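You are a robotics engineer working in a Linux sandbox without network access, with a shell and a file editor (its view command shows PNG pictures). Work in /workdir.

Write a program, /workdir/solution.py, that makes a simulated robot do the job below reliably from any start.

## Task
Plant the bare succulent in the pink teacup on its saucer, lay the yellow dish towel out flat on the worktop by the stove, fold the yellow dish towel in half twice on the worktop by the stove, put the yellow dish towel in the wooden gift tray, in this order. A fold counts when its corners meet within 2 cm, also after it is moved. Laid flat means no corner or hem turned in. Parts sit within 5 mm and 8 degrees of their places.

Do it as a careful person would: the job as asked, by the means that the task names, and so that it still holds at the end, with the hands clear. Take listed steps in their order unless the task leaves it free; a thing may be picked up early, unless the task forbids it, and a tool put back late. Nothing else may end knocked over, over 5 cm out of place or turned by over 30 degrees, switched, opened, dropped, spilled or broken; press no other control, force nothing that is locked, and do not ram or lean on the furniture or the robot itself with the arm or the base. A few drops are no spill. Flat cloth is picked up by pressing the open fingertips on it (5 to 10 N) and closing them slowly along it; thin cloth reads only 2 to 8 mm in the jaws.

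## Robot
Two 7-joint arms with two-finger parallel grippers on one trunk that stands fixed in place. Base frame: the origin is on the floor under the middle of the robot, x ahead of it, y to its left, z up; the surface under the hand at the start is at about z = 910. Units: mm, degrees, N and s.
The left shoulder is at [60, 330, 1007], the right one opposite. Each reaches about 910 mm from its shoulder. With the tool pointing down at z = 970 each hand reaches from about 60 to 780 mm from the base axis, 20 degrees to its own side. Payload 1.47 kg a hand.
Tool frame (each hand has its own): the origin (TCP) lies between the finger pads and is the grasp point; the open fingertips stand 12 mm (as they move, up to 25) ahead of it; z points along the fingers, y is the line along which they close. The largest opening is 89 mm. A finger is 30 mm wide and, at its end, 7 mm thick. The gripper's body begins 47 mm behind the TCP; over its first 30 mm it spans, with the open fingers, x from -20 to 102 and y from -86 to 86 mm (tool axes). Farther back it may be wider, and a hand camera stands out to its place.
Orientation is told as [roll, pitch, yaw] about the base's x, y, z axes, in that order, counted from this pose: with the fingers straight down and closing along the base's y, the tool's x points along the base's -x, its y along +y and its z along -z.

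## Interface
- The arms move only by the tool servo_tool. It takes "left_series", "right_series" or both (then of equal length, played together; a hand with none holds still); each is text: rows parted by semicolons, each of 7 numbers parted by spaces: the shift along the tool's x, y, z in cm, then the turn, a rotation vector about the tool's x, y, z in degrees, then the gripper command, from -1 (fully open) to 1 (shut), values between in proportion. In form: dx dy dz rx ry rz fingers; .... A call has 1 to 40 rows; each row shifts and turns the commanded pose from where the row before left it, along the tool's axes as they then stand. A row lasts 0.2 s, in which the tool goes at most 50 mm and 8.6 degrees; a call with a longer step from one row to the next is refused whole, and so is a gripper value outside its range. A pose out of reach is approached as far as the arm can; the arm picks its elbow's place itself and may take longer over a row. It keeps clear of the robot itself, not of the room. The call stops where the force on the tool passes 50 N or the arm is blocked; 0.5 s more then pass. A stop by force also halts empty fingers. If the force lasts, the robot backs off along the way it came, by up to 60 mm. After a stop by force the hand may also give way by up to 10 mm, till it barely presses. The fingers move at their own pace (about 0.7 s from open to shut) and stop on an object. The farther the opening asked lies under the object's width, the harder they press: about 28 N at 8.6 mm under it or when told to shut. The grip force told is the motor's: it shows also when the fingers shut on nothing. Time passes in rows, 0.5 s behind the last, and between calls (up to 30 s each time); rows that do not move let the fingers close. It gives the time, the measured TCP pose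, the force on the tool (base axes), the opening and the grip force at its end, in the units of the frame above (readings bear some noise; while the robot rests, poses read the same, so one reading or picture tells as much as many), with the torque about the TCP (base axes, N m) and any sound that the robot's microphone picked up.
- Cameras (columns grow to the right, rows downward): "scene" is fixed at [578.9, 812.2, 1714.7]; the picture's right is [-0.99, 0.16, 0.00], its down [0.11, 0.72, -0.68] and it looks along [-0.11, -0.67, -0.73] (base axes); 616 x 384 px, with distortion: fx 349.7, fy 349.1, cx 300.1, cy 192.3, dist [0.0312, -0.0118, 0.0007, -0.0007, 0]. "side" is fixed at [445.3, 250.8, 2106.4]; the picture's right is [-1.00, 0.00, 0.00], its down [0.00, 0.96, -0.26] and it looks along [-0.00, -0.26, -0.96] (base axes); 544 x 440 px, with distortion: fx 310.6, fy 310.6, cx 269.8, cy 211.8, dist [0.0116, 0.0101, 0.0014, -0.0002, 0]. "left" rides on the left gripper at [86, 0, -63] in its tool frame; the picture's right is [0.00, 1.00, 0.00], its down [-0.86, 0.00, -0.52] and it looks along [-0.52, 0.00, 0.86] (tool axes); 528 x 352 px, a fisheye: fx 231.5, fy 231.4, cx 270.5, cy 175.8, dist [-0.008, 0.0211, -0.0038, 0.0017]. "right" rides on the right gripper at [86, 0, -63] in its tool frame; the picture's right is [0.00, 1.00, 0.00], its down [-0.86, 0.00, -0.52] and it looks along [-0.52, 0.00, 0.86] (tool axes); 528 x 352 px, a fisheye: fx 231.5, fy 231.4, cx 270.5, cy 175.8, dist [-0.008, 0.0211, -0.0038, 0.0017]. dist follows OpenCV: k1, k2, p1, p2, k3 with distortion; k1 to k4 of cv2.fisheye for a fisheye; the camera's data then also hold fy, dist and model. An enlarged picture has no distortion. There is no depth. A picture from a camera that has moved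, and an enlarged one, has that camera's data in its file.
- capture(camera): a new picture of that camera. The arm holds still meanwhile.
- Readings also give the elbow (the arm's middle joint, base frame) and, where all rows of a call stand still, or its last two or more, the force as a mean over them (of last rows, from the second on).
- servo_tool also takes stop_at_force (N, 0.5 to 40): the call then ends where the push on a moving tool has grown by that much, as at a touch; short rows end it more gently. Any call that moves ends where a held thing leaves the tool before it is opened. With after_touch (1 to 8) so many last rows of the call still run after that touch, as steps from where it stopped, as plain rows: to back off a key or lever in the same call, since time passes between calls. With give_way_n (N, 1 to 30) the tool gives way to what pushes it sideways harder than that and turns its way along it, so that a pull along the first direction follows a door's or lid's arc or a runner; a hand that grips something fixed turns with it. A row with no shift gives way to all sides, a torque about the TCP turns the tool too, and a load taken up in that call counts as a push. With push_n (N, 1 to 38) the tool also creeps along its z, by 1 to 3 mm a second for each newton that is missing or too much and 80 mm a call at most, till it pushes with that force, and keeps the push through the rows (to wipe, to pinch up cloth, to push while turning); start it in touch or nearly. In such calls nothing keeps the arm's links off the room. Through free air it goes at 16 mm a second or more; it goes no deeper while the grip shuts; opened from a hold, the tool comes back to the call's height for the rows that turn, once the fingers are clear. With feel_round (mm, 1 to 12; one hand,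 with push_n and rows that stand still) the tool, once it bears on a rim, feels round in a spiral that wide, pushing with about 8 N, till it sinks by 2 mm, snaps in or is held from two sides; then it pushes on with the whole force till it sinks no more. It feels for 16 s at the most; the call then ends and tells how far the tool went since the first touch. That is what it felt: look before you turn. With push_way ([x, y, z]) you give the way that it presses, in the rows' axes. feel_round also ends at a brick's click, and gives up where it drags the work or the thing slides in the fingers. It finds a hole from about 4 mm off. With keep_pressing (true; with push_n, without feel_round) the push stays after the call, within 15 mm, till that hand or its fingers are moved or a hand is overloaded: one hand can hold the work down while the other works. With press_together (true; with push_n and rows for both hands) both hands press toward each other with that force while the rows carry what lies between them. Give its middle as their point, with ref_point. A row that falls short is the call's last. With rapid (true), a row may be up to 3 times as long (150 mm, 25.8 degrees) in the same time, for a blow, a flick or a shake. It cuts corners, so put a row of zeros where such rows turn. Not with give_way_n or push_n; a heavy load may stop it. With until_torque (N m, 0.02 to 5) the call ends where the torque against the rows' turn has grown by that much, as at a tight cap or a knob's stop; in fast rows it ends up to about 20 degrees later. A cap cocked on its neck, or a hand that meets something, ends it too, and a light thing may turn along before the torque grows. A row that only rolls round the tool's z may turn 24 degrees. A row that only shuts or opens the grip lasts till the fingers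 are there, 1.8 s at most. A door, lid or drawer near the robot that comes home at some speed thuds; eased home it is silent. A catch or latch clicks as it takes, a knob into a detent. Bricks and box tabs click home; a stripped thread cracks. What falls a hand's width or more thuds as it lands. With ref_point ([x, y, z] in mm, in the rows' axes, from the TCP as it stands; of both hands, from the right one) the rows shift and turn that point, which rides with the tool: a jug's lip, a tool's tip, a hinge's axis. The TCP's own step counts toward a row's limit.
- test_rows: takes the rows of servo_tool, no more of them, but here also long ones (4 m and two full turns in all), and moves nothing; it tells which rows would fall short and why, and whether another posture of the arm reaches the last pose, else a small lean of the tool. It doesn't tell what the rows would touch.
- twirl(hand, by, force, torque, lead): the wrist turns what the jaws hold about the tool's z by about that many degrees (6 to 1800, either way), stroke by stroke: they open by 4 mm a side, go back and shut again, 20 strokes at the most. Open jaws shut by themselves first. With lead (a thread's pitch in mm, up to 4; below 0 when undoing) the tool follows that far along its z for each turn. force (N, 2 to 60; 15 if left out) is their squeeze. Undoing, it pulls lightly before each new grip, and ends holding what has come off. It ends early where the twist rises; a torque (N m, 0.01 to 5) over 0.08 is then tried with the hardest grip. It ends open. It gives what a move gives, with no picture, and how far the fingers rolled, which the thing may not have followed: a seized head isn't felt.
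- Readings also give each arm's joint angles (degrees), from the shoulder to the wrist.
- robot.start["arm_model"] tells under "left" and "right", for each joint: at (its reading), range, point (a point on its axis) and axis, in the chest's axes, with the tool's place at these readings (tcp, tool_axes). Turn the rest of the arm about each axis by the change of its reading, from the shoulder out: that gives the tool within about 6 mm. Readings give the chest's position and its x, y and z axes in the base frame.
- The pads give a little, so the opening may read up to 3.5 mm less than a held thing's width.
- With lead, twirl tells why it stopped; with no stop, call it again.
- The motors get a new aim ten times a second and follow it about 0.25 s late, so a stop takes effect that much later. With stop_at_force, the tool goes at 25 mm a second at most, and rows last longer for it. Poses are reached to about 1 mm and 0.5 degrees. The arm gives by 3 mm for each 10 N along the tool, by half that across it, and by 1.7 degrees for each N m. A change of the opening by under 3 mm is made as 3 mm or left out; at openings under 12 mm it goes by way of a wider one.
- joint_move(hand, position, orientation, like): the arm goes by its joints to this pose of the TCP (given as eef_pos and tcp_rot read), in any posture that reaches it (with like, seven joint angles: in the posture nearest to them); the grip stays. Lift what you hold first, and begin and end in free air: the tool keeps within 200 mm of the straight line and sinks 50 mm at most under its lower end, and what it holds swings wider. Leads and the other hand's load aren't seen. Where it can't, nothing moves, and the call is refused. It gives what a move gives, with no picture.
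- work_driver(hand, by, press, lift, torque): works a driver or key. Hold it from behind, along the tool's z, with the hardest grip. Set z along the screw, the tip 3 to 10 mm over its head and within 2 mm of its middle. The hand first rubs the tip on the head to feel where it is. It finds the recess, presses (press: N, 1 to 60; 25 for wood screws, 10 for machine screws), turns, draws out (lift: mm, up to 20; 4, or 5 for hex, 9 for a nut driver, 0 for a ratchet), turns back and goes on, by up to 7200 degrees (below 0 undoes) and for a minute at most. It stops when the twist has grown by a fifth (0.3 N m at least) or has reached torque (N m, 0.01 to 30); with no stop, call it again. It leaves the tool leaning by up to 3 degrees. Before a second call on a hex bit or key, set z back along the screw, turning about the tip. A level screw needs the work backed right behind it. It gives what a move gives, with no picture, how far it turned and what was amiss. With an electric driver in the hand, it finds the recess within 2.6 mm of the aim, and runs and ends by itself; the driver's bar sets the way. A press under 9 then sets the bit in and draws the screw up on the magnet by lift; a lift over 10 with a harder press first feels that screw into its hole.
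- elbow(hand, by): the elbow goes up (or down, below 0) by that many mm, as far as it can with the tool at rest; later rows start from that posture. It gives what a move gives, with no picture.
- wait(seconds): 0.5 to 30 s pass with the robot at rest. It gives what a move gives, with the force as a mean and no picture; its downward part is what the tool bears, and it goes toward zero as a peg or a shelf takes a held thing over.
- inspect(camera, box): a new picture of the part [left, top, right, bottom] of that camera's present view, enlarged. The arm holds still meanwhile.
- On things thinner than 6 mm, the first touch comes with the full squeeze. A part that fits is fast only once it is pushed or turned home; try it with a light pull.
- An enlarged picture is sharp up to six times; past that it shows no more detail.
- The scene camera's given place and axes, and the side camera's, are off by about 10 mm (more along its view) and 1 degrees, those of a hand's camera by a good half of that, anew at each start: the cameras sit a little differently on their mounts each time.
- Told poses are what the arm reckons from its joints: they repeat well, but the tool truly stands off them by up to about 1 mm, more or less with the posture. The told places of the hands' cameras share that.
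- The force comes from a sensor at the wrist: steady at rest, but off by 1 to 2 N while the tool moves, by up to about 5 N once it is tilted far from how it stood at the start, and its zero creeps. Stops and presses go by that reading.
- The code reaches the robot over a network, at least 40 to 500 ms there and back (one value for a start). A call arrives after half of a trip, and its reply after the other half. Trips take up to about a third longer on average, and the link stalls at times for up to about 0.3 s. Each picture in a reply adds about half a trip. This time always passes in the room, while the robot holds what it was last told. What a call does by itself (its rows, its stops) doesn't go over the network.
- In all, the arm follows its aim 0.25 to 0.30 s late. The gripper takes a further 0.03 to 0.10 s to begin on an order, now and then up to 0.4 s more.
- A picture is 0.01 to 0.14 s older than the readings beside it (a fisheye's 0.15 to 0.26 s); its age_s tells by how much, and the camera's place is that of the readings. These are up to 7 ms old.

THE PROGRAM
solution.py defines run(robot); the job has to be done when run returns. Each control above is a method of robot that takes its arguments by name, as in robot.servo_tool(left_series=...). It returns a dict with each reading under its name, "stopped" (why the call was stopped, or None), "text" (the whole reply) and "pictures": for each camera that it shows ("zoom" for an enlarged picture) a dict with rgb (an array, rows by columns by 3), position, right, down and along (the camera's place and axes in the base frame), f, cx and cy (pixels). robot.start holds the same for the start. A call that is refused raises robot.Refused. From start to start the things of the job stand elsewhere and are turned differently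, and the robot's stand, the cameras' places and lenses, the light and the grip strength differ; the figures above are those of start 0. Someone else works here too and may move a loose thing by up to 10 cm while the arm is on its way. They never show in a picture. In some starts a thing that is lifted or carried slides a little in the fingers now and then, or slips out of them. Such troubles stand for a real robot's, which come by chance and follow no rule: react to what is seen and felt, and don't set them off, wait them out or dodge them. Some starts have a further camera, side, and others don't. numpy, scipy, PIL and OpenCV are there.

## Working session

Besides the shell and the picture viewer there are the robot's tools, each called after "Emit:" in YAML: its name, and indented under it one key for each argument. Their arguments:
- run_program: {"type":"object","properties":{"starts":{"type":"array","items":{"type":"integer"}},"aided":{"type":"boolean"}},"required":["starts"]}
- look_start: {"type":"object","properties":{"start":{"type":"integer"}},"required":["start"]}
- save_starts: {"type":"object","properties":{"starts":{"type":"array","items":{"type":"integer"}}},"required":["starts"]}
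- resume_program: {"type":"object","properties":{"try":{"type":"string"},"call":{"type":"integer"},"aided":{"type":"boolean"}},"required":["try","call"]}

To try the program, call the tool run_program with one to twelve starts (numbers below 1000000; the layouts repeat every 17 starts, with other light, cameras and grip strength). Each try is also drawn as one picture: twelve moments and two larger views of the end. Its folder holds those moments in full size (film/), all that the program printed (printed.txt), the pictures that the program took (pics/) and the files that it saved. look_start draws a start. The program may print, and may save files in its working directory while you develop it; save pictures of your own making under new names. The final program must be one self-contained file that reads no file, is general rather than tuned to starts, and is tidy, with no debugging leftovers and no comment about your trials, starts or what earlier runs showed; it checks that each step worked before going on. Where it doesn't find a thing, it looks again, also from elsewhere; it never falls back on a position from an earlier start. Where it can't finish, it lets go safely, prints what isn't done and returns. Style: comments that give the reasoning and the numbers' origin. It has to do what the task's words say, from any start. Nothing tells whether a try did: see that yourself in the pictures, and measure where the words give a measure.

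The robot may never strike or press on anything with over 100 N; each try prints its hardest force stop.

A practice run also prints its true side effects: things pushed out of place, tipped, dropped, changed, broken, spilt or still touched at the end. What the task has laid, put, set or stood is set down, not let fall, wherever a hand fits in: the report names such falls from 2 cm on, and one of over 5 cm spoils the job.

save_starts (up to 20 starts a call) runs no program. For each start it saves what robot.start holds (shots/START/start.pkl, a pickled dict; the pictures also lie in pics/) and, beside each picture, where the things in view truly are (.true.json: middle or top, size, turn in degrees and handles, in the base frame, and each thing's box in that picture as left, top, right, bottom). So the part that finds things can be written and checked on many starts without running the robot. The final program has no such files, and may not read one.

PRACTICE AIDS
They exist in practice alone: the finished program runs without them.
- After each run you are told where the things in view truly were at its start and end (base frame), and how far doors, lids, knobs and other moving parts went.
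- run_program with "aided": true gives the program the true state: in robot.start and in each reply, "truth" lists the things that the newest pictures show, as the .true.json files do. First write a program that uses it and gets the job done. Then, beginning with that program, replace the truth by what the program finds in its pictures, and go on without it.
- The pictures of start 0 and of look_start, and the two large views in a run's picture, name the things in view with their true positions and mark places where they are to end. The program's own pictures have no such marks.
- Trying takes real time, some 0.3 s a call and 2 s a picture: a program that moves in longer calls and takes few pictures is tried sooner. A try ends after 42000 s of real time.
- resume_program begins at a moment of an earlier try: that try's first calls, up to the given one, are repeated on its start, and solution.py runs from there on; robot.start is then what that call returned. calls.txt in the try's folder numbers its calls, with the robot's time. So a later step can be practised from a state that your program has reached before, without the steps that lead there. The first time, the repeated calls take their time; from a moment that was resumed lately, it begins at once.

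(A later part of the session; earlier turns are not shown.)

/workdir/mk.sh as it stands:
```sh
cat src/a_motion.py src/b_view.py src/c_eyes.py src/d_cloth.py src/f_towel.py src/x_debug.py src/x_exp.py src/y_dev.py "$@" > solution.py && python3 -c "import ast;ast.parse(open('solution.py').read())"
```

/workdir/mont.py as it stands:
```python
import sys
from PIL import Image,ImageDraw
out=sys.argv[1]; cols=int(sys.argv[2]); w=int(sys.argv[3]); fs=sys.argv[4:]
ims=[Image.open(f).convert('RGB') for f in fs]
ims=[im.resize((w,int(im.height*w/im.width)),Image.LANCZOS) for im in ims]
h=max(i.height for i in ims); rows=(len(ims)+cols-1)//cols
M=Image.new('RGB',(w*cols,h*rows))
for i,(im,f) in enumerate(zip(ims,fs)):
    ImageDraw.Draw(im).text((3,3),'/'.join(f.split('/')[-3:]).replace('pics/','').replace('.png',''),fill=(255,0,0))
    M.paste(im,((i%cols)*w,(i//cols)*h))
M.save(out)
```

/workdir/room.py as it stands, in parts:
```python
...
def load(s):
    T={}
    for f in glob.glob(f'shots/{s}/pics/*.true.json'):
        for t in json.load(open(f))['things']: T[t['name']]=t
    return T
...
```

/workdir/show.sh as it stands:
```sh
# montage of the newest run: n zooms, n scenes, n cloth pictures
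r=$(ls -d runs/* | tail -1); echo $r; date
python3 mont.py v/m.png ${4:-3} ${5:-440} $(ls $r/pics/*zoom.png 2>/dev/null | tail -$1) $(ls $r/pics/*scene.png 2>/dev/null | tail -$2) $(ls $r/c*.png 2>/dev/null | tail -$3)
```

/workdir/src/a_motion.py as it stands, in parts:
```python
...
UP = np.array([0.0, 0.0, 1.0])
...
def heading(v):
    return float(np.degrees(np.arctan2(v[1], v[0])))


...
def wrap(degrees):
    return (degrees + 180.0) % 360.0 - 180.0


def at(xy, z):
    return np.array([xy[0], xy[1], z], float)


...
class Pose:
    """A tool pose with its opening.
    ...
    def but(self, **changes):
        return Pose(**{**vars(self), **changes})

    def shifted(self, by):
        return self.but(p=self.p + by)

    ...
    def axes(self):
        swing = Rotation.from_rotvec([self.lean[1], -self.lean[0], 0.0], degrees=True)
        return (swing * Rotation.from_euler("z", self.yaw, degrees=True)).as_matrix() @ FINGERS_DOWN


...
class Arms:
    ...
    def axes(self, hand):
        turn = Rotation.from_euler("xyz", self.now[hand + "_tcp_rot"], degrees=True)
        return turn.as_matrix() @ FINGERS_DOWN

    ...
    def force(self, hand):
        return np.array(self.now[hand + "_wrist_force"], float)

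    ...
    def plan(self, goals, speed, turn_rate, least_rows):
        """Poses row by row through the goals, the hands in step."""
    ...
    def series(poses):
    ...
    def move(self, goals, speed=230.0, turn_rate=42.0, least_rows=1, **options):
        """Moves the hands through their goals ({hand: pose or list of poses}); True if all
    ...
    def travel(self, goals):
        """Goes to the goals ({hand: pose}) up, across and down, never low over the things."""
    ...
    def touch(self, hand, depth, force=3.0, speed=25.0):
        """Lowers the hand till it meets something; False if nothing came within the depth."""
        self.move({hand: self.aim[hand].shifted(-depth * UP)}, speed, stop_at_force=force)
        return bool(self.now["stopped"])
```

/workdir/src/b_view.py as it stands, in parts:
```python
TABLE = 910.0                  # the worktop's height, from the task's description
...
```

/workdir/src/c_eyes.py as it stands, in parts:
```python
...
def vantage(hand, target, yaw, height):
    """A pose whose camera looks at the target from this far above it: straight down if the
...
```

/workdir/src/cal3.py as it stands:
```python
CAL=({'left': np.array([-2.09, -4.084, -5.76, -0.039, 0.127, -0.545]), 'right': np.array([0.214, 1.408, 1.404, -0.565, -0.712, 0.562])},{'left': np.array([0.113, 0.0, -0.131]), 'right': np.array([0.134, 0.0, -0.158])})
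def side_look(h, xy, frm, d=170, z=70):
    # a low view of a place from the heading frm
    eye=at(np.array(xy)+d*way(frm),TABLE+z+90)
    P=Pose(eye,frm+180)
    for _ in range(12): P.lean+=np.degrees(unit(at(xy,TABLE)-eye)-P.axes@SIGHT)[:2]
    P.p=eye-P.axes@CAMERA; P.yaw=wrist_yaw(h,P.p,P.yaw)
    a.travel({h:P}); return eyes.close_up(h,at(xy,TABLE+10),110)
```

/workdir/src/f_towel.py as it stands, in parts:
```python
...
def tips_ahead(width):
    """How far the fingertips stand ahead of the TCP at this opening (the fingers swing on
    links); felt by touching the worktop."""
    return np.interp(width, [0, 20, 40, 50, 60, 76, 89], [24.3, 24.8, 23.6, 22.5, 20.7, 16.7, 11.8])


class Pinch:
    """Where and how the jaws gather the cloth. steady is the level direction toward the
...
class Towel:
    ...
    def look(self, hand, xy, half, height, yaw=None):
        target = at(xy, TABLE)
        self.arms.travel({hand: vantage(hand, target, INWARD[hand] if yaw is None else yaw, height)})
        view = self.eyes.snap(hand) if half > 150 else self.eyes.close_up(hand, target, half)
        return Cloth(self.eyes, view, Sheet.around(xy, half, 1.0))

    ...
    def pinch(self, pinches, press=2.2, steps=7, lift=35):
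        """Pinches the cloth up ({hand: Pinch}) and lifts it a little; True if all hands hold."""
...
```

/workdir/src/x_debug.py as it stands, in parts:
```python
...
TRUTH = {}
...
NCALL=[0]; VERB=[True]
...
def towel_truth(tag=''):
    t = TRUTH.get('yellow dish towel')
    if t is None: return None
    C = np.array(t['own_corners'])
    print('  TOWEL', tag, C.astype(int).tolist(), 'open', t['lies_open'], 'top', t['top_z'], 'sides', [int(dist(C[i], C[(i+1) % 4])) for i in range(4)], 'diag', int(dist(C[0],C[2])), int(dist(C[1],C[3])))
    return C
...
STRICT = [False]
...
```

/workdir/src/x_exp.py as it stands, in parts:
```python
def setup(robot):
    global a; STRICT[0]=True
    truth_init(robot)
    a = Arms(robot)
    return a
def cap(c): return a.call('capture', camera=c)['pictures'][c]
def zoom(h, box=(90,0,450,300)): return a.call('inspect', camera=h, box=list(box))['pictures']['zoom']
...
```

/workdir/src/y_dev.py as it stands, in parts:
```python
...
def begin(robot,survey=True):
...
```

```bash
cd /workdir && cat src/x_exp.py src/e17.py src/e19.py src/e20.py src/e21.py src/e7.py; cat lib.py; ls runs | tail -30; cat shots/0/pics/*scene*.true.json | head -80
```

```text
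def setup(robot):
    global a; STRICT[0]=True
    truth_init(robot)
    a = Arms(robot)
    return a
def cap(c): return a.call('capture', camera=c)['pictures'][c]
def zoom(h, box=(90,0,450,300)): return a.call('inspect', camera=h, box=list(box))['pictures']['zoom']
def pinch(h, xy, yaw, w=40, lean=(0,0), push=6, rows=6):
    P = Pose(at(xy,960), yaw, lean, w)
    a.move({h: [P.but(p=at(xy,1050)),P]})
    a.move({h: P.but(p=at(xy,915))}, stop_at_force=3, speed=50)
    a.move({h: a.aim[h].but(width=0)}, least_rows=rows, push_n=push)
def edge_pair(mid, ang, half, z, lean=0, yl=270, yr=90, w=0):
    u = way(ang); v = way(ang+90)
    return {'left': Pose(at(np.array(mid)+v*half, z), yl+ang, lean*u, w), 'right': Pose(at(np.array(mid)-v*half, z), yr+ang, lean*u, w)}
def chain(*pairs): return {h: [p[h] for p in pairs] for h in HANDS}
def topview(h='left', c=(450,30)):
    a.move({h: Pose([c[0]-60, c[1]+(90 if h=='left' else -90), 1290], 270 if h=='left' else 90, [15,0])})
    return zoom(h)
def gather(poses, up=19):
    a.travel({h:p.but(width=88).shifted(-tips_ahead(88)*p.axes[:,2]+25*UP) for h,p in poses.items()})
    for h in poses: a.touch(h,35)
    S={h:a.aim[h] for h in poses}
    f=lambda h,w,d:S[h].but(width=w).shifted(-S[h].axes[:,2]*(tips_ahead(w)-tips_ahead(88))-UP*d)
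    steps=[(w,6) for w in np.r_[88,np.linspace(88,30,15),30]]+[(30,-3),(36,-3),(36,-up),(24,-up),(12,-up),(0,-up)]
    a.move({h:[f(h,*s) for s in steps] for h in poses})
    for h in poses: tw.held[h]=0
    print('  GATHER',[(h,a.opening(h)) for h in poses]); cap('scene'); towel_truth()
def laydown(half,end_mid,span,yaws,apart=10,lean=45):
    d=way(180)
    def st(c,z,l=0): return {h:Pose(at(c+SIDE[h]*span/2*way(90),TABLE+z),yaws[h],-l*d-SIDE[h]*way(90)*apart,0) for h in HANDS}
    start=end_mid-d*(half+60)
    tw.through(st(start,half+45),speed=150); cap('scene'); towel_truth('top')
    tw.through(st(start+d*40,half+5,lean*.2),st(end_mid-d*50,55,lean),st(end_mid,30,lean),speed=120); cap('scene'); towel_truth('down'); print('#',NCALL[0])
    tw.release(*HANDS,width=26)
    a.move({h:a.aim[h].shifted(at(d*40,30)) for h in HANDS},speed=100)
    a.move({h:a.aim[h].shifted(at(d*0,100)) for h in HANDS})
    a.travel({h:parked(h) for h in HANDS})
def fold1():
    cap('scene'); C=towel_truth()[:,:2]
    E={'left':(C[0]+C[3])/2+[5,6],'right':(C[1]+C[2])/2+[5,0]}; u=unit(E['left']-E['right'])
    gather({h:Pose(at(E[h]-SIDE[h]*16*u,TABLE),wrist_yaw(h,E[h],heading(-SIDE[h]*u))) for h in HANDS}); zoom('left'); zoom('right')
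    span=dist(a.aim['left'].p,a.aim['right'].p)
    tw.through({h:a.aim[h].shifted(UP*225) for h in HANDS},speed=150)
    laydown(225,np.array([320.,30]),span,INWARD,0)
def fold2():
    c=tw.look('left',(420,tw.middle),250,350,180); C=towel_truth()[:,:2]
    m=C.mean(0); v=unit(C[0]+C[3]-C[1]-C[2]); n=np.array([v[1],-v[0]]); M=c.sheet.xy[c.mask]-m; s=M[abs(M@v)<30]@n
    a.travel({'left':parked('left')})
    H=m+n*((C-m).dot(n).min()-15); Cc=m+n*(s.min()+15)
    gather({'left':Pose(at(H,TABLE),heading(n))})
    L=a.aim['left']; a.move({'left':L.but(lean=25*way(255),p=L.p-at(10*way(255),0))})
    gather({'right':Pose(at(Cc+3*n,TABLE),heading(n)+180,10*n)}); zoom('right')
    S={h:a.aim[h] for h in HANDS}; span=dist(S['left'].p[:2]+10*way(255),S['right'].p[:2])-2; mid=(H+Cc)/2; h0=heading(n)
    def st(z,s):
        hd=h0+s*(90-h0); c=mid+s*(np.array([540,30])-mid)
        ln={'right':way(hd)*10,'left':25*way(255)*(1-s)-way(90)*10*s}
        return {h:S[h].but(p=at(c+SIDE[h]*span/2*way(hd),TABLE+z),lean=ln[h],yaw=S[h].yaw+hd-h0) for h in HANDS}
    tw.through(st(120,0),*[st(203,s) for s in np.linspace(0,1,7)],speed=150)
    laydown(158,np.array([360.,30]),span,{h:a.aim[h].yaw for h in HANDS})
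    print('#',NCALL[0]); c=tw.look('left',(420,tw.middle),200,280,180); C=towel_truth()[:,:2]
def run(robot):
    begin(robot,False); fold1(); print('#',NCALL[0]); fold2()
def on_tip(tip, yaw, lean, w, n):
    # the pose whose lower fingertip (outer edge) lies at tip; n is the level way the tool points
    P=Pose(tip,yaw,lean,w); e=P.axes[:,1]*-np.sign(P.axes[:2,1]@n)
    return P.but(p=tip-tips_ahead(w)*P.axes[:,2]-(w/2+7)*e)
def hump(h, edge, inward, to=48):
    n=way(inward); yaw=inward if wrist_room(h,edge,inward)>wrist_room(h,edge,inward+180) else inward+180
    P=in_reach(h,Pose(at(edge+15*n,TABLE+30),wrist_yaw(h,edge,yaw),width=88))
    a.travel({h:P.shifted(-tips_ahead(88)*P.axes[:,2])}); a.touch(h,40); S=a.aim[h]
    f=lambda w,d:S.but(width=w).shifted(-S.axes[:,2]*(tips_ahead(w)-tips_ahead(88))-UP*d)
    a.move({h:[f(w,6) for w in np.r_[88,np.linspace(88,to,11),to]]+[f(to,-3),f(to+10,-3),f(to+10,-50)]})
def spatula(h, edge, inward, lean=45, w=60, depth=22):
    n=way(inward); yaw=wrist_yaw(h,edge,inward+SIDE[h]*90)
    T=lambda s,z,w=w:on_tip(at(edge+s*n,TABLE+z),yaw,lean*n,w,n)
    a.move({h:[T(-25,60),T(-20,12)]}); a.touch(h,22,2.0); z=a.aim[h].p[2]-T(0,0).p[2]+1.0; print('  tip z',z); zoom(h)
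    a.move({h:[T(-20,z),T(depth,z)]},speed=60); zoom(h)
    a.move({h:[T(depth,z+2,v) for v in np.linspace(w,0,6)[1:]]}); zoom(h); print('  SPATULA',a.opening(h)); tw.held[h]=0
    return yaw
def run(robot):
    begin(robot,False); h='left'
    c=tw.look(h,(420,tw.middle),200,280,180); towel_truth()
    M=c.sheet.xy[c.mask]; y=M[:,1].mean(); edge=np.array([M[abs(M[:,1]-y)<20][:,0].min()+4,y]); print(edge)
    hump(h,edge,0); zoom(h); towel_truth('hump')
    yaw=spatula(h,edge,0); towel_truth('grip'); print('#',NCALL[0]); VERB[0]=True
    n=way(0); T=lambda x,y,z,l,dy=0,w=0:on_tip(np.array([x,y,z]),yaw+dy,l*way(dy),w,way(dy))
    a.move({h:[T(edge[0]+60,y,TABLE+110,45),T(edge[0]+110,y,TABLE+230,45)]},speed=150); cap('scene'); towel_truth('hang'); zoom(h)
    t=np.array(TRUTH['tray']['top']); dy=TRUTH['tray']['yaw']%180; u=way(dy)
    Q=lambda s,z,l,w=0:T(*(t[:2]+s*u),917+z,l,dy,w)
    a.move({h:[Q(110,225,45)]},speed=150)
    a.move({h:[Q(95,150,45),Q(-20,40,30),Q(-55,8,22)]},speed=100); cap('scene'); towel_truth('down'); zoom(h)
    a.move({h:[Q(-55,8,22,25),Q(-55,8,22,25),Q(-75,22,15,25),Q(-80,80,15,25)]},speed=80)
    a.travel({h:vantage(h,t,180,280)}); zoom(h); cap('scene'); towel_truth('end')
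def run(robot):
    setup(robot)
    h='right'
    T=lambda n: np.array(TRUTH[n]['centre'])
    def st():
        cap('side'); print('   ',[(n[-6:],TRUTH[n]['centre'],TRUTH[n]['yaw'],TRUTH[n]['tilt']) for n in ('small pink saucer','pink teacup','bare succulent')])
    a.move({'left': a.aim['left'].but(p=[300,300,1250])})
    s=T('bare succulent')
    print(vars(a.aim[h]))
    c=T('small pink saucer')
    a.move({h: [Pose(at(c,1060),270,width=0), Pose(at(c,955),270,width=0)]})
    a.move({h: Pose(at(c,925),270,width=0)}, stop_at_force=3, speed=30)
    a.move({h: a.aim[h].shifted([20,-110,0])}, push_n=4, speed=80); st()
    a.move({h: a.aim[h].shifted([0,0,120])})
    c=T('pink teacup'); yaw=wrist_yaw(h,c,TRUTH['pink teacup']['yaw'])
    yaw=wrist_yaw(h,c,TRUTH['pink teacup']['yaw']+35); P=in_reach(h,Pose(at(c,1050),yaw,width=80))
    a.move({h:[P,P.but(p=at(c,948))]}); zoom(h)
    a.move({h:a.aim[h].but(width=45)},least_rows=5)
    a.move({h:a.aim[h].shifted([0,0,70])}); st()
    c=T('small pink saucer')
    a.move({h:[a.aim[h].but(p=at(c,1020)),a.aim[h].but(p=at(c,965))]})
    a.move({h:a.aim[h].but(p=at(c,945))},stop_at_force=3, speed=20)
    a.move({h:a.aim[h].but(width=80)},least_rows=3)
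    a.move({h:a.aim[h].shifted([0,0,100])}); st()
    P=Pose(at(s,1050),270,width=70)
    a.move({h:[P,P.but(p=at(s,978))]}); zoom(h)
    for w in (55,52,49,46,43,40):
        a.move({h:a.aim[h].but(width=w)},least_rows=2)
        if a.now[h+'_grip_force']>5: break
    zoom(h)
    a.move({h:a.aim[h].shifted([0,0,90])}); st()
    c=T('pink teacup'); c=T('small pink saucer')
    a.move({h:[a.aim[h].but(p=at(c,1068)),a.aim[h].but(p=at(c,1020))]}); zoom(h)
    a.move({h:a.aim[h].but(p=at(c,975))},stop_at_force=2, speed=20); st()
    a.move({h:a.aim[h].but(width=70)},least_rows=3)
    a.move({h:a.aim[h].shifted([0,0,100])}); st()
    a.move({h: Pose(c+[0,110,110],270,[0,-40])}); zoom(h,(180,80,360,280))
    # tray
    h='left'; t=np.array(TRUTH['tray']['top'])
    a.move({h:[Pose(at(t,1100),0,width=0),Pose(at(t,960),0,width=0)]})
    a.move({h: Pose(at(t,925),0,width=0)}, stop_at_force=3, speed=30)
    a.move({h: a.aim[h].shifted([0,70,0])}, push_n=10, speed=60)
    a.move({h: a.aim[h].shifted([0,0,120])}); cap('side')
import glob,pickle,time
import numpy as np
from PIL import Image
DEBUG=True
for _f in sorted(glob.glob('/workdir/src/[a-h]_*.py')): exec(compile(open(_f).read(),_f,'exec'))
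np.set_printoptions(precision=2, suppress=True, linewidth=200)
def load_views(d):
    K,mount,cast=pickle.load(open(d+'/views.pkl','rb'))
    e=Eyes(None); e.mount,e.cast=mount,cast
    out=[]
    for tag,h,pic,low,shape,step,T,*r in K:
        out.append((tag,View(h,pic,mount[h]),Sheet(low,low+(np.array(shape)-1)*step,step,*r[:1]),T,*r[1:]))
    return e,out
def tile(ims,cols,w,name='v/m.png'):
    ims=[cv2.resize(np.ascontiguousarray(i),(w,w),interpolation=cv2.INTER_AREA if i.shape[0]>w else cv2.INTER_LINEAR) for i in ims]
    ims=[i if i.ndim==3 else np.dstack([i]*3) for i in ims]
    ims+= [ims[0]*0]*(-len(ims)%cols)
    Image.fromarray(np.vstack([np.hstack(ims[i:i+cols]) for i in range(0,len(ims),cols)])).save(name)
def draw(c,view,tag='',T=None,marks=()):
    rgb,_=view.lay_out(c.sheet, c.level); im=np.ascontiguousarray(rgb.copy()); im[~c.seen]//=3
    f=lambda p: tuple(int(round(v)) for v in ((np.array(p[:2])-c.sheet.low)/c.sheet.step)[::-1])
    k=max(1,im.shape[0]//300)
    if len(c.ring): cv2.polylines(im,[np.array([f(p) for p in c.ring])],True,(255,0,0),k)
    for t in c.tips():
        for h in t.hems: cv2.line(im,f(t.xy),f(t.xy+25*way(h)),(0,0,255),k+1)
    if T and 'yellow dish towel' in T:
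        for p in T['yellow dish towel']['own_corners']: cv2.circle(im,f(p),3*k,(0,255,255),k)
    for m in marks: cv2.circle(im,f(m),3*k,(255,0,255),-1)
    cv2.putText(im,tag,(3,14*k),0,.45*k,(0,255,0),k)
    return im
017_start16
018_start14
018_start3
018_start4
018_start7
019_start4
020_start14
020_start3
020_start4
020_start7
021_start13
021_start14
021_start15
021_start3
021_start4
021_start7
022_start3
023_start3
024_start3
025_start3
026_start3
027_start3
028_start3
029_start3
030_start3
031_start3
032_start3
033_start3
034_start3
035_start3
{"time_s": 0.0, "things": [{"name": "small pink saucer", "centre": [423.0, -155.0, 919.0], "size": [113.0, 113.0, 18.0], "yaw": -49.0, "tilt": 0, "foot_top_z": [910.0, 928.0], "box": [282, 135, 314, 155]}, {"name": "pink teacup", "centre": [636.0, -259.0, 936.0], "size": [72.0, 54.0, 52.0], "yaw": -49.0, "tilt": 0, "foot_top_z": [910.0, 962.0], "box": [228, 121, 245, 140]}, {"name": "bare succulent", "centre": [704.0, -349.0, 945.0], "size": [48.0, 48.0, 70.0], "yaw": -71.0, "tilt": 0, "foot_top_z": [910.0, 980.0], "box": [210, 107, 222, 126]}, {"name": "yellow dish towel", "centre": [620.0, 68.0, 939.0], "corners": [[695.0, 86.0, 929.0], [582.0, 206.0, 922.0], [539.0, 27.0, 937.0], [676.0, -35.0, 911.0]], "top_z": 998.0, "own_corners": [[582.0, 206.0, 922.0], [647.0, 153.0, 911.0], [676.0, -35.0, 911.0], [571.0, 126.0, 948.0]], "lies_open": 0.17, "box": [219, 170, 272, 231]}, {"name": "worktop by the stove", "top": [510.0, 0.0, 910.0], "size": [1322.0, 624.0], "yaw": -90.0}, {"name": "tray", "top": [572.0, 393.0, 917.0], "size": [236.0, 306.0], "yaw": -112.0}, {"name": "green trellis dome", "centre": [308.0, -550.0, 948.0], "size": [129.0, 114.0, 76.0], "yaw": -90.0, "tilt": 0, "foot_top_z": [910.0, 986.0], "box": [296, 71,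 318, 90]}, {"name": "sweet pea seedling", "centre": [257.0, -670.0, 951.0], "size": [39.0, 39.0, 82.0], "yaw": -90.0, "tilt": 0, "foot_top_z": [910.0, 992.0], "box": [311, 57, 320, 75]}, {"name": "old red saucepan", "centre": [402.0, -675.0, 962.0], "size": [314.0, 183.0, 105.0], "yaw": -90.0, "tilt": 0, "foot_top_z": [910.0, 1015.0], "box": [262, 41, 302, 78]}, {"name": "sweet pea seedling", "centre": [257.0, -742.0, 951.0], "size": [39.0, 39.0, 82.0], "yaw": -90.0, "tilt": 0, "foot_top_z": [910.0, 992.0], "box": [308, 49, 317, 68]}, {"name": "beaded cane", "centre": [462.0, -895.0, 1060.0], "size": [22.0, 22.0, 290.0], "yaw": -90.0, "tilt": 0, "foot_top_z": [915.0, 1205.0], "box": [262, -4, 267, 45]}, {"name": "sweet pea seedling", "centre": [257.0, -814.0, 951.0], "size": [39.0, 39.0, 82.0], "yaw": -90.0, "tilt": 0, "foot_top_z": [910.0, 992.0], "box": [306, 43, 315, 61]}, {"name": "blue trellis hoop", "centre": [526.0, -550.0, 918.0], "size": [137.0, 144.0, 16.0], "yaw": -90.0, "tilt": 0, "foot_top_z": [910.0, 926.0], "box": [242, 80, 277, 100]}, {"name": "beaded cane", "centre": [462.0, -945.0, 1060.0], "size": [22.0, 22.0, 290.0], "yaw": -90.0, "tilt": 0, "foot_top_z": [915.0, 1205.0], "box": [261, -4, 266, 43]}, {"name": "yellow ball finial", "centre": [252.0, -882.0, 929.0], "size": [30.0, 30.0, 39.0], "yaw": -90.0, "tilt": 0, "foot_top_z": [910.0, 949.0]}, {"name": "beaded cane", "centre": [462.0, -995.0, 1060.0], "size": [22.0, 22.0, 290.0], "yaw": -90.0, "tilt": 0, "foot_top_z": [915.0, 1205.0], "box": [260, -4, 263, 37]}]}
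```

View /workdir/start0/pics/000_side.png

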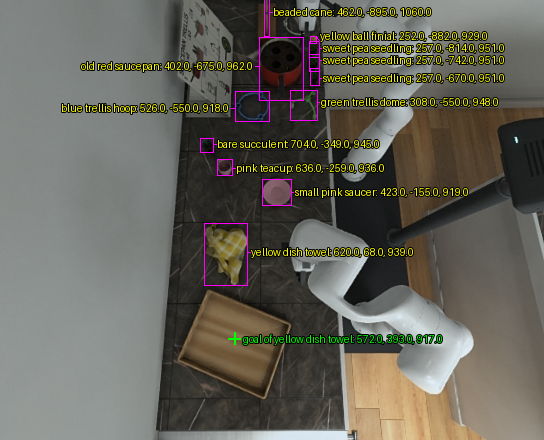

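```bash
cd /workdir && python3 - <<'E'
import json,glob
for s in range(17):
    T={}
    for f in glob.glob(f'shots/{s}/pics/*.true.json'):
        for t in json.load(open(f))['things']: T[t['name']]=t
    g=lambda n,k='centre': [int(v) for v in T[n].get(k,T[n].get('top'))[:2]] if n in T else None
    print(s,'tray',g('tray'),T['tray']['yaw'],'towel',g('yellow dish towel'),'saucer',g('small pink saucer'),'cup',g('pink teacup'),'succ',g('bare succulent'),'top',g('worktop by the stove'),T['worktop by the stove']['size'],'dome',g('green trellis dome'), len(glob.glob(f'shots/{s}/pics/*side.png')))
E
ls runs/034_start3 runs/034_start3/film; cat runs/030_start3/printed.txt | tail -30
```

```text
0 tray [572, 393] -112.0 towel [620, 68] saucer [423, -155] cup [636, -259] succ [704, -349] top [510, 0] [1322.0, 624.0] dome [308, -550] 1
1 tray [636, 195] -94.0 towel [606, -141] saucer [522, -450] cup [690, -453] succ [730, -616] top [510, -200] [1322.0, 624.0] dome [308, -750] 1
2 tray [492, 491] -96.0 towel [704, 117] saucer [418, -210] cup [634, -30] succ [731, -265] top [510, 100] [1322.0, 624.0] dome [308, -450] 1
3 tray [496, 391] -96.0 towel [588, -21] saucer [609, -307] cup [682, -174] succ [657, -434] top [510, 0] [1322.0, 624.0] dome [308, -550] 1
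4 tray [535, 471] -83.0 towel [559, -6] saucer [536, -353] cup [663, -267] succ [684, -448] top [510, 0] [1322.0, 624.0] dome None 1
5 tray [524, 473] -102.0 towel [697, 7] saucer [478, -195] cup [673, -338] succ [443, -350] top [510, 0] [1322.0, 624.0] dome None 1
6 tray [552, 305] -117.0 towel [598, -93] saucer [573, -280] cup [706, -235] succ [765, -419] top [510, -100] [1322.0, 624.0] dome [308, -650] 1
7 tray [516, 366] -96.0 towel [607, -28] saucer [514, -314] cup [670, -246] succ [644, -418] top [510, 0] [1322.0, 624.0] dome [308, -550] 1
8 tray [564, 311] -96.0 towel [707, 34] saucer [561, -138] cup [727, -345] succ [475, -354] top [510, 0] [1322.0, 624.0] dome None 1
9 tray [499, 310] -84.0 towel [605, -54] saucer [497, -260] cup [699, -249] succ [692, -499] top [510, -50] [1322.0, 624.0] dome [308, -600] 1
10 tray [618, 326] -78.0 towel [610, -88] saucer [373, -348] cup [644, -234] succ [549, -412] top [510, -50] [1322.0, 624.0] dome None 1
11 tray [567, 504] -117.0 towel [609, 65] saucer [480, -69] cup [714, -118] succ [625, -257] top [510, 100] [1322.0, 624.0] dome None 1
12 tray [577, 433] -92.0 towel [564, -43] saucer [567, -317] cup [581, -180] succ [705, -343] top [510, 0] [1322.0, 624.0] dome [308, -550] 1
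13 tray [602, 372] -85.0 towel [602, -50] saucer [445, -308] cup [651, -232] succ [714, -408] top [510, -100] [1322.0, 624.0] dome [308, -650] 1
14 tray [566, 410] -92.0 towel [658, 31] saucer [530, -300] cup [710, -205] succ [694, -392] top [510, 0] [1322.0, 624.0] dome [308, -550] 1
15 tray [616, 467] -94.0 towel [654, -12] saucer [486, -186] cup [701, -228] succ [704, -326] top [510, 0] [1322.0, 624.0] dome [308, -550] 1
16 tray [542, 518] -92.0 towel [699, 71] saucer [427, -133] cup [688, -170] succ [637, -277] top [510, 50] [1322.0, 624.0] dome [308, -500] 1
runs/034_start3:
c0222_01_fold2.png
c0285_02_fold2.png
calls.txt
film
film.png
pics
printed.txt
solution.py
views.pkl

runs/034_start3/film:
00_184s.png
01_189s.png
02_203s.png
03_203s.png
04_208s.png
05_212s.png
06_248s.png
07_248s.png
08_261s.png
09_268s.png
10_271s.png
11_285s.png
cy 50
  TOWEL  [[545, 180, 912], [527, -132, 915], [528, -140, 911], [540, 173, 911]] open 0.51 top 918.0 sides [312, 9, 313, 8] diag 320 305
  GATHER [('left', 4.3)]
  TOWEL  [[571, 116, 911], [554, -67, 913], [557, -85, 911], [562, 123, 911]] open 0.43 top 964.0 sides [183, 18, 208, 11] diag 201 190
  GATHER [('right', 4.1)]
  TOWEL  [[561, 109, 912], [540, -77, 913], [539, -95, 911], [553, 121, 911]] open 0.37 top 962.0 sides [187, 18, 216, 14] diag 205 198
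#19 t271.1 rt52  l:[ 540.4  124.7 1103.3] y90 l[ -0. -10.] F[-0.2 -0.1 -0.2] w4.3 g28 j7 -46 el1247 r:[ 541.1  -65.1 1103.6] y270 l[-0. 10.] F[ 0.  -0.2 -0.2] w4.1 g28 j7 -68 el1284  
  TOWEL top [[557, 150, 973], [606, 141, 983], [566, 144, 960], [553, 134, 960]] open 0.08 top 1122.0 sides [50, 46, 16, 21] diag 16 58
  TOWEL down [[476, 152, 911], [475, 151, 916], [495, 149, 912], [492, 143, 911]] open 0.25 top 954.0 sides [5, 20, 6, 18] diag 19 19
# 24
# 28
  TOWEL  [[478, 152, 911], [477, 152, 919], [497, 149, 912], [494, 143, 911]] open 0.28 top 933.0 sides [8, 21, 6, 18] diag 19 20
```

```bash
cd /workdir && grep -l "push_n=10, speed=60" runs/*/solution.py | head; for f in $(grep -l "push_n=10, speed=60" runs/*/solution.py | head -2); do tail -5 $(dirname $f)/printed.txt | cut -c1-300; done
cat > t6.py <<'E'
import numpy as np
def way(d): return np.array([np.cos(np.radians(d)),np.sin(np.radians(d))])
def sim(path,h,L=170):
    P=[np.array(p,float) for p in path]; tail=P[0]-L*way(h)
    for a,b in zip(P,P[1:]):
        for s in np.linspace(0,1,50):
            p=a+(b-a)*s; d=p-tail; tail=p-L*d/np.linalg.norm(d)
        h=np.degrees(np.arctan2(d[1],d[0])); O=p+15*way(h)
        print(p,round(h),'H',(O+225*way(h+215)).round(),'M',(O+158*way(h+125)).round(),'K',(O+275*way(h+180)).round())
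sim([(120,-230),(70,-125),(30,40),(-30,85),(-125,85)],110)
print()
sim([(120,-200),(60,-125),(-125,88)],130)
E
python3 t6.py
```

```text
runs/009_start8/solution.py
runs/010_start8/solution.py
    ~~~~~~^^^^^^^^^^^^^^^^^^^^^^^^^^^^
  File "solution.py", line 205, in _dbg_move
    if STRICT[0]: raise SystemError('short')
                  ^^^^^^^^^^^^^^^^^^^^^^^^^^
SystemError: short
#34 t46.0 rt3  r:[ 581.4 -138.  1031.2] y270 l[ -0. -40.] F[0.  0.1 0.8] w88.9 g0 j7 -63 el1217  
#36 t50.9 rt6  l:[563.7 311.4 960.4] y-0 l[0. 0.] F[ 0.3 -0.2  0.1] w0.0 g23 j7 -142 el1191  
#37 t52.7 rt3  l:[564.1 310.9 941.4] y-0 l[0. 0.] F[ 0.1 -0.2  0.2] w0.0 g22 j7 -142 el1186 stopped in row 5 (left hand): the force on the tool changed by as much as was asked; the c 
#38 t54.7 rt4  l:[564.3 377.9 941.4] y0 l[ 0. -0.] F[-0.9 -4.4 10.3] w0.0 g21 j7 -149 el1181  
#39 t56.2 rt2  l:[ 563.6  380.7 1056.2] y0 l[0. 0.] F[0.7 0.2 0. ] w0.0 g23 j7 -153 el1213  
[  70. -125.] 113 H [ 254. -231.] M [ -20. -245.] K [ 170. -365.]
[30. 40.] 107 H [203. -84.] M [-72. -70.] K [ 106. -209.]
[-30.  85.] 119 H [166.   1.] M [-106.  -44.] K [  98. -142.]
[-125.   85.] 143 H [88. 86.] M [-143.  -64.] K [ 83. -72.]

[  60. -125.] 129 H [ 267. -174.] M [   8. -266.] K [ 225. -326.]
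[-125.   88.] 131 H [83. 44.] M [-174.  -54.] K [  44. -109.]
```

View /workdir/runs/030_start3/film.png

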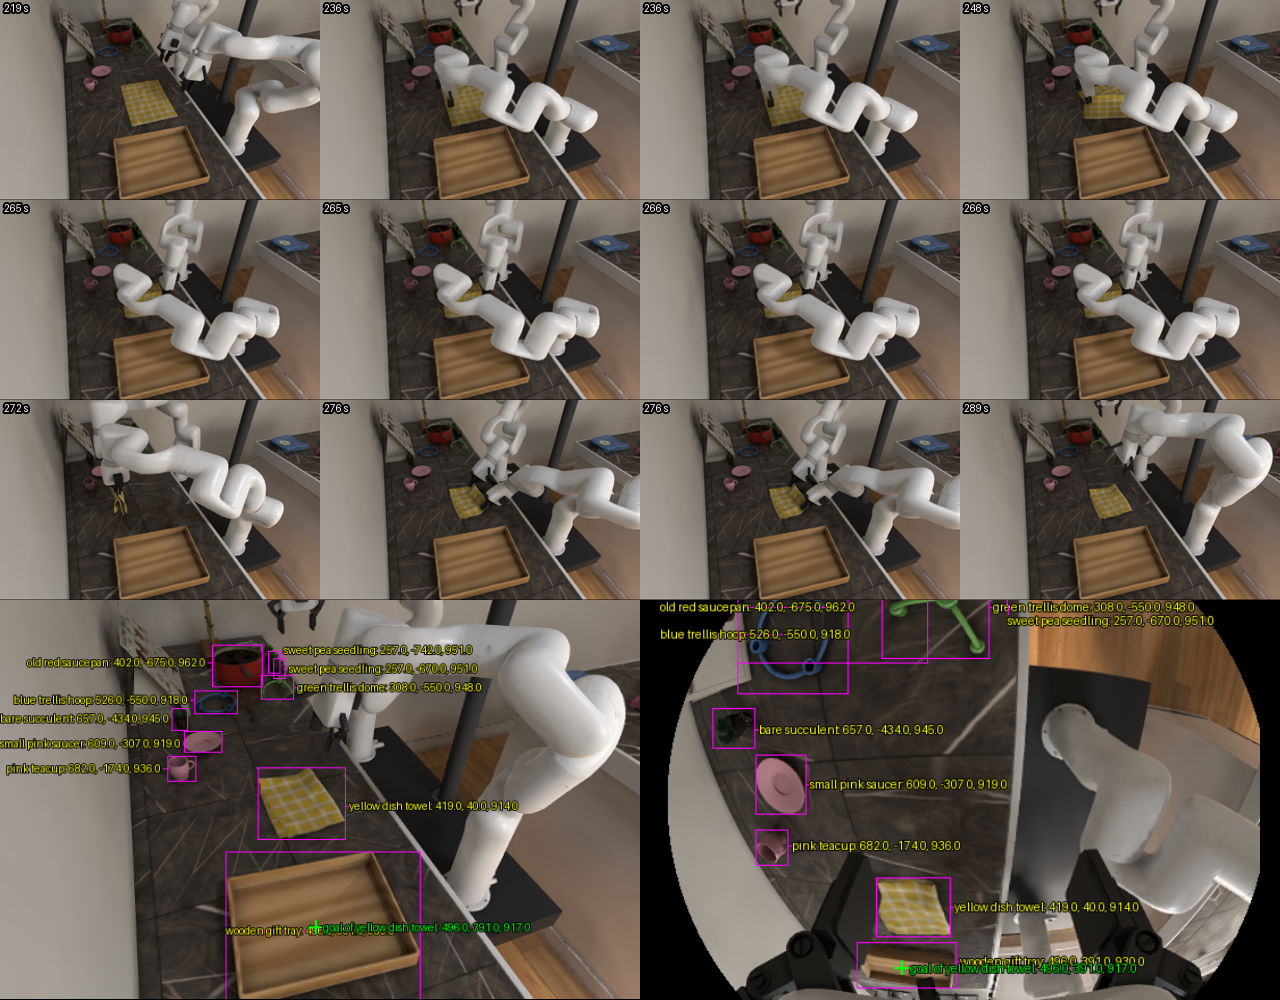

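```bash
cd /workdir && cat > src/e22.py <<'E'
def rect(c):
    (x,y),(w,h),ang=cv2.minAreaRect(c.ring.astype(np.float32))
    return cv2.boxPoints(((x,y),(w,h),ang)).astype(float)
def run(robot):
    begin(robot,False); h='left'
    c=tw.look(h,(420,tw.middle),200,280,180); C=towel_truth()
    m=c.sheet.xy[c.mask].mean(0); print('centroid',m)
    P=Pose(at(m,TABLE+45),260,width=88); a.travel({h:P}); a.touch(h,40); S=a.aim[h].shifted(-3*UP)
    a.move({h:[S,S.but(p=at((560,60),S.p[2]),yaw=260-125)]},speed=60,turn_rate=30); print(a.force(h))
    a.move({h:a.aim[h].shifted(60*UP)})
    c=tw.look(h,(560,60),200,280,180); C=towel_truth(); print('#',NCALL[0])
    K=C[:,:2].mean(0); O=c.ring[np.argmax(np.linalg.norm(c.ring-K,axis=1))]; inw=heading(K-O); print('O',O,inw)
    ok=tw.pinch({h:Pinch(O+26*way(inw),inw,56,inw)},press=3.5,lift=25); zoom(h); towel_truth('grip'); print('#',NCALL[0])
    t=np.array(TRUTH['tray']['top']); u=way(wrap(TRUTH['tray']['yaw']+90)); v=np.array([-u[1],u[0]])
    y0=a.aim[h].yaw; h0=inw+180
    Q=lambda s,r,z,hd,l=0,w=0:Pose(at(t[:2]+s*u+r*v,TABLE+z+24),y0+wrap(hd-h0),-l*way(hd),w)
    a.move({h:[Q(60,-160,50,100),Q(45,-80,48,100)]},speed=80); cap('scene'); zoom(h); towel_truth('rim')
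    a.move({h:[Q(20,40,30,105),Q(-30,75,20,120)]},speed=80); cap('scene'); zoom(h); towel_truth('mid')
    a.move({h:[Q(-105,75,12,143)]},speed=80); cap('scene'); towel_truth('down')
    a.move({h:[Q(-105,75,12,143,0,30),Q(-105,75,12,143,0,30),Q(-105,75,90,143,0,30)]},speed=80)
    a.travel({h:vantage(h,t,180,280)}); zoom(h); cap('scene'); towel_truth('end')
E
sh mk.sh src/cal3.py src/e22.py
```

```text
(no output)
```

Emit:
resume_program:
  try: "030_start3"
  call: 125
  aided: true

```text
start 3: the program ran to its end; ended at 335 s after 25 calls; force stops 0; side effects: none; picture: runs/036_start3/film.png
truly, at the start (base frame, mm): small pink saucer middle [609.0, -307.0, 919.0], turned -119.0 degrees; pink teacup middle [682.0, -174.0, 936.0], turned 177.0 degrees; bare succulent middle [657.0, -434.0, 945.0], turned 106.0 degrees; yellow dish towel middle [588.0, -21.0, 935.0], its own corners [[465.0, 30.0, 925.0], [568.0, 74.0, 912.0], [693.0, -127.0, 911.0], [529.0, 4.0, 932.0]], 20% lying open; worktop by the stove top [510.0, 0.0, 910.0], turned -90.0 degrees; tray top [496.0, 391.0, 917.0], turned -96.0 degrees; green trellis dome middle [308.0, -550.0, 948.0], turned -90.0 degrees; blue trellis hoop middle [526.0, -550.0, 918.0], turned -90.0 degrees; wooden gift tray middle [496.0, 391.0, 930.0], turned -96.0 degrees
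truly, at the end (base frame, mm): small pink saucer middle [609.0, -307.0, 919.0], turned -119.0 degrees; pink teacup middle [682.0, -174.0, 936.0], turned 177.0 degrees; bare succulent middle [657.0, -434.0, 945.0], turned 106.0 degrees; yellow dish towel middle [471.0, 395.0, 937.0], its own corners [[558.0, 315.0, 911.0], [533.0, 313.0, 916.0], [528.0, 298.0, 912.0], [535.0, 299.0, 911.0]], 21% lying open; worktop by the stove top [510.0, 0.0, 910.0], turned -90.0 degrees; tray top [476.0, 495.0, 917.0], turned -90.0 degrees; wooden gift tray middle [476.0, 495.0, 930.0], turned -90.0 degrees; green trellis dome middle [308.0, -550.0, 948.0], turned -90.0 degrees; sweet pea seedling middle [257.0, -670.0, 951.0], turned -90.0 degrees; blue trellis hoop middle [526.0, -550.0, 918.0], turned -90.0 degrees; sweet pea seedling middle [257.0, -742.0, 951.0], turned -90.0 degrees; old red saucepan middle [402.0, -675.0, 962.0], turned -90.0 degrees
truly, parts that move: cooker oven dial turns from 0 (shut) to 260 (open) degrees: 0 at the start, 0 to 0 on the way, 0 at the end
cy 50
  TOWEL  [[478, 152, 911], [477, 152, 919], [497, 149, 912], [494, 143, 911]] open 0.28 top 933.0 sides [8, 21, 6, 18] diag 19 20
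centroid [419.1  37. ]
[-1.5 -1.1  7.8]
  TOWEL  [[620, -55, 911], [620, -54, 919], [607, -69, 912], [603, -63, 911]] open 0.28 top 933.0 sides [8, 21, 7, 18] diag 19 20
# 8
O [503.9 193.6] -66.83154972728161
  PINCH t304+16 #12 l [514. 170.] y293 w56>4.8 g25 True
  TOWEL grip [[609, -44, 911], [608, -43, 918], [593, -57, 912], [591, -52, 911]] open 0.23 top 958.0 sides [7, 21, 5, 19] diag 20 20
# 13
  TOWEL rim [[559, 82, 911], [558, 83, 918], [540, 75, 912], [540, 81, 911]] open 0.21 top 977.0 sides [7, 20, 6, 19] diag 20 19
  TOWEL mid [[558, 263, 911], [543, 269, 918], [534, 256, 911], [537, 258, 911]] open 0.21 top 971.0 sides [17, 17, 3, 21] diag 25 14
  TOWEL down [[559, 315, 911], [533, 312, 917], [528, 297, 912], [534, 299, 911]] open 0.21 top 968.0 sides [26, 16, 6, 29] diag 35 14
  TOWEL end [[558, 315, 911], [533, 313, 916], [528, 298, 912], [535, 299, 911]] open 0.21 top 969.0 sides [25, 16, 7, 28] diag 34 15
```

```bash
cd /workdir && sh show.sh 4 4 0 4 400; cat runs/036_start3/calls.txt | tail -16 | cut -c1-200
```

```text
runs/036_start3
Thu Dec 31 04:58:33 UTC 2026
135 310.5 s servo_tool
136 318.6 s servo_tool
137 320.0 s servo_tool
138 320.0 s inspect
139 322.9 s servo_tool
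140 322.9 s capture
141 323.0 s inspect
142 326.0 s servo_tool
143 326.1 s capture
144 326.2 s inspect
145 327.8 s servo_tool
146 327.9 s capture
147 329.9 s servo_tool
148 334.7 s servo_tool
149 334.8 s inspect
150 334.9 s capture
```

View /workdir/v/m.png

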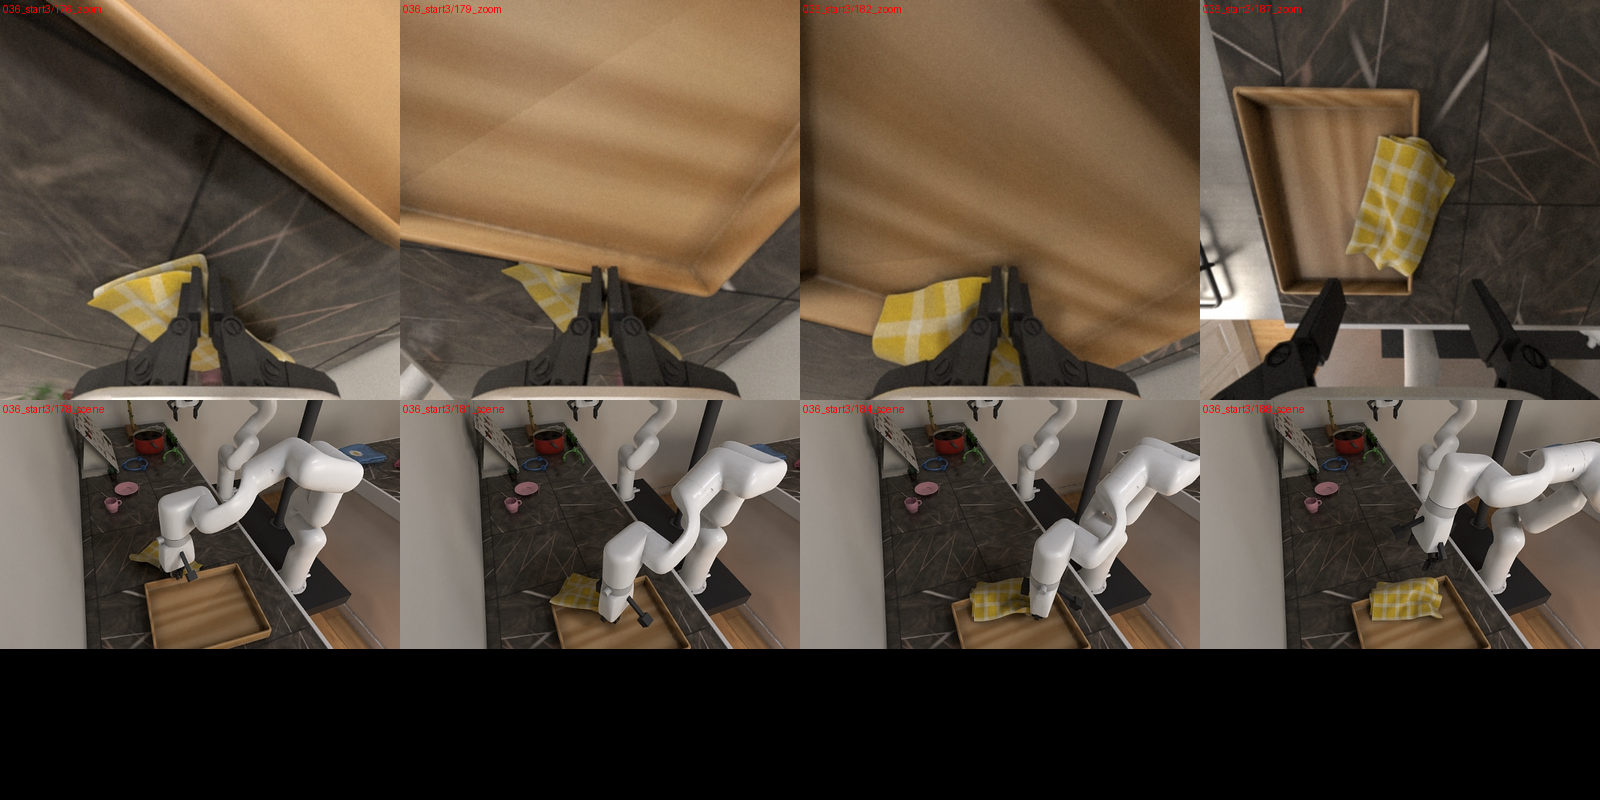

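View /workdir/runs/036_start3/film.png

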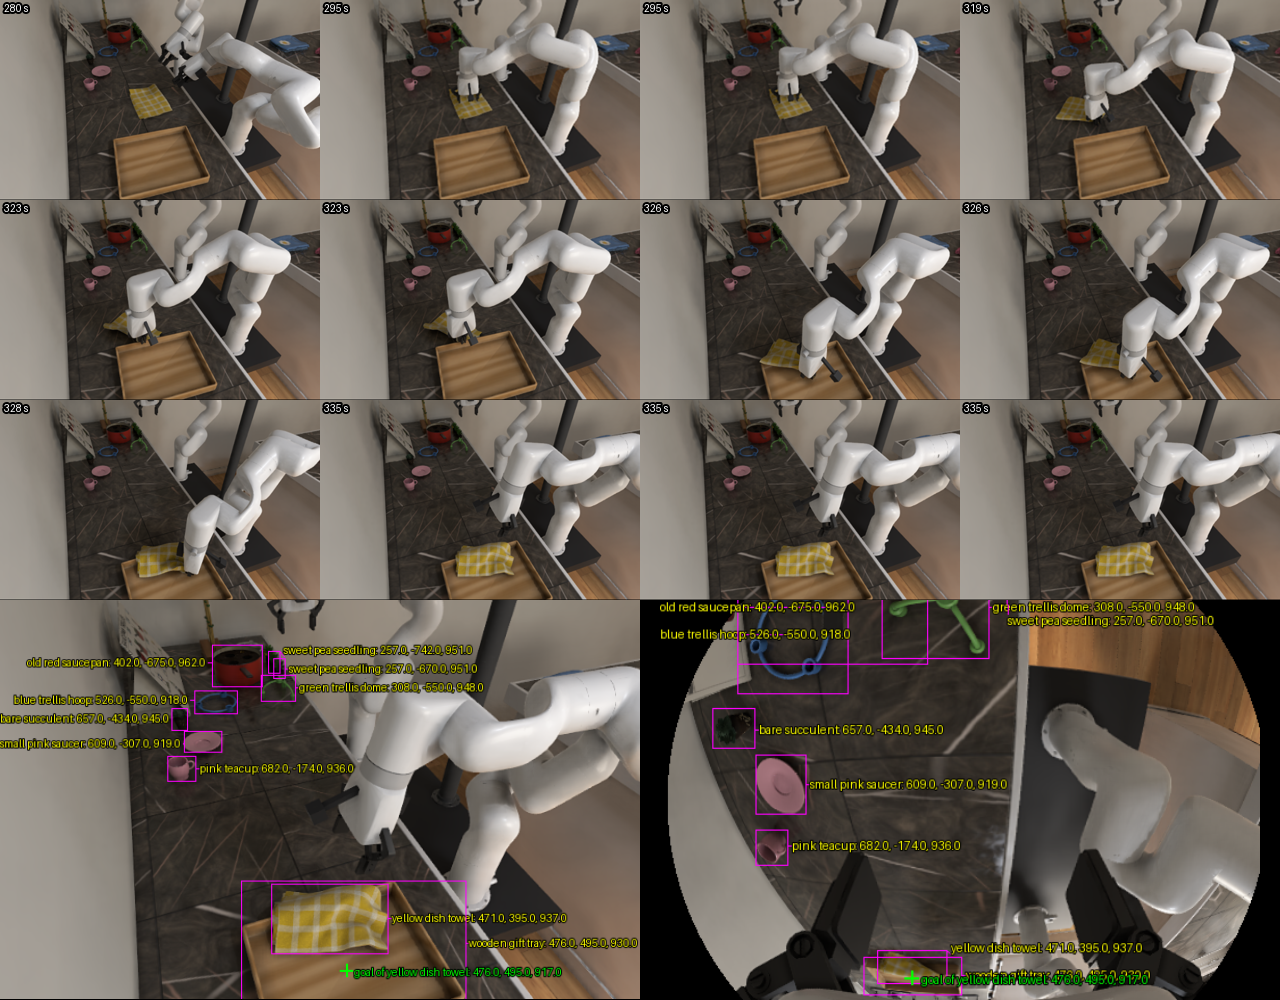

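```bash
cd /workdir && cat > src/e23.py <<'E'
def on_tip(tip, yaw, lean, w, n):
    P=Pose(tip,yaw,lean,w); e=P.axes[:,1]*-np.sign(P.axes[:2,1]@n)
    return P.but(p=tip-tips_ahead(w)*P.axes[:,2]-(w/2+7)*e)
def run(robot):
    setup(robot); VERB[0]=False; STRICT[0]=False; h='left'
    a.move({h:Pose((330,120,1100),270)})
    seen=set()
    for L in (30,45,60):
      for phi in (-25,0,25,50):
        line=f'L{L} phi{phi}:'
        for y in (-20,40,80,120,160,200):
            n=way(phi); G=on_tip(np.array([193,y,895.]),270+phi,L*n,60,n)
            tr=a.plan({h:[G.shifted([60,0,90]),G.shifted([-25,0,20]),G]},230,42,1)[h]
            r=robot.test_rows(left_series=a.series(tr[:41])); t=r['text']
            key=''.join(ch for ch in t if not ch.isdigit())[:160]
            if key not in seen: seen.add(key); print('   >>',y,t[:330].replace('\n',' '))
            line+=f" {y}:{list(seen).index(key) if 0 else ('ok' if 'short' not in t or 'No row' in t or 'no row' in t else 'X')}"
        print(line)
E
sh mk.sh src/e23.py
```

```text
(no output)
```

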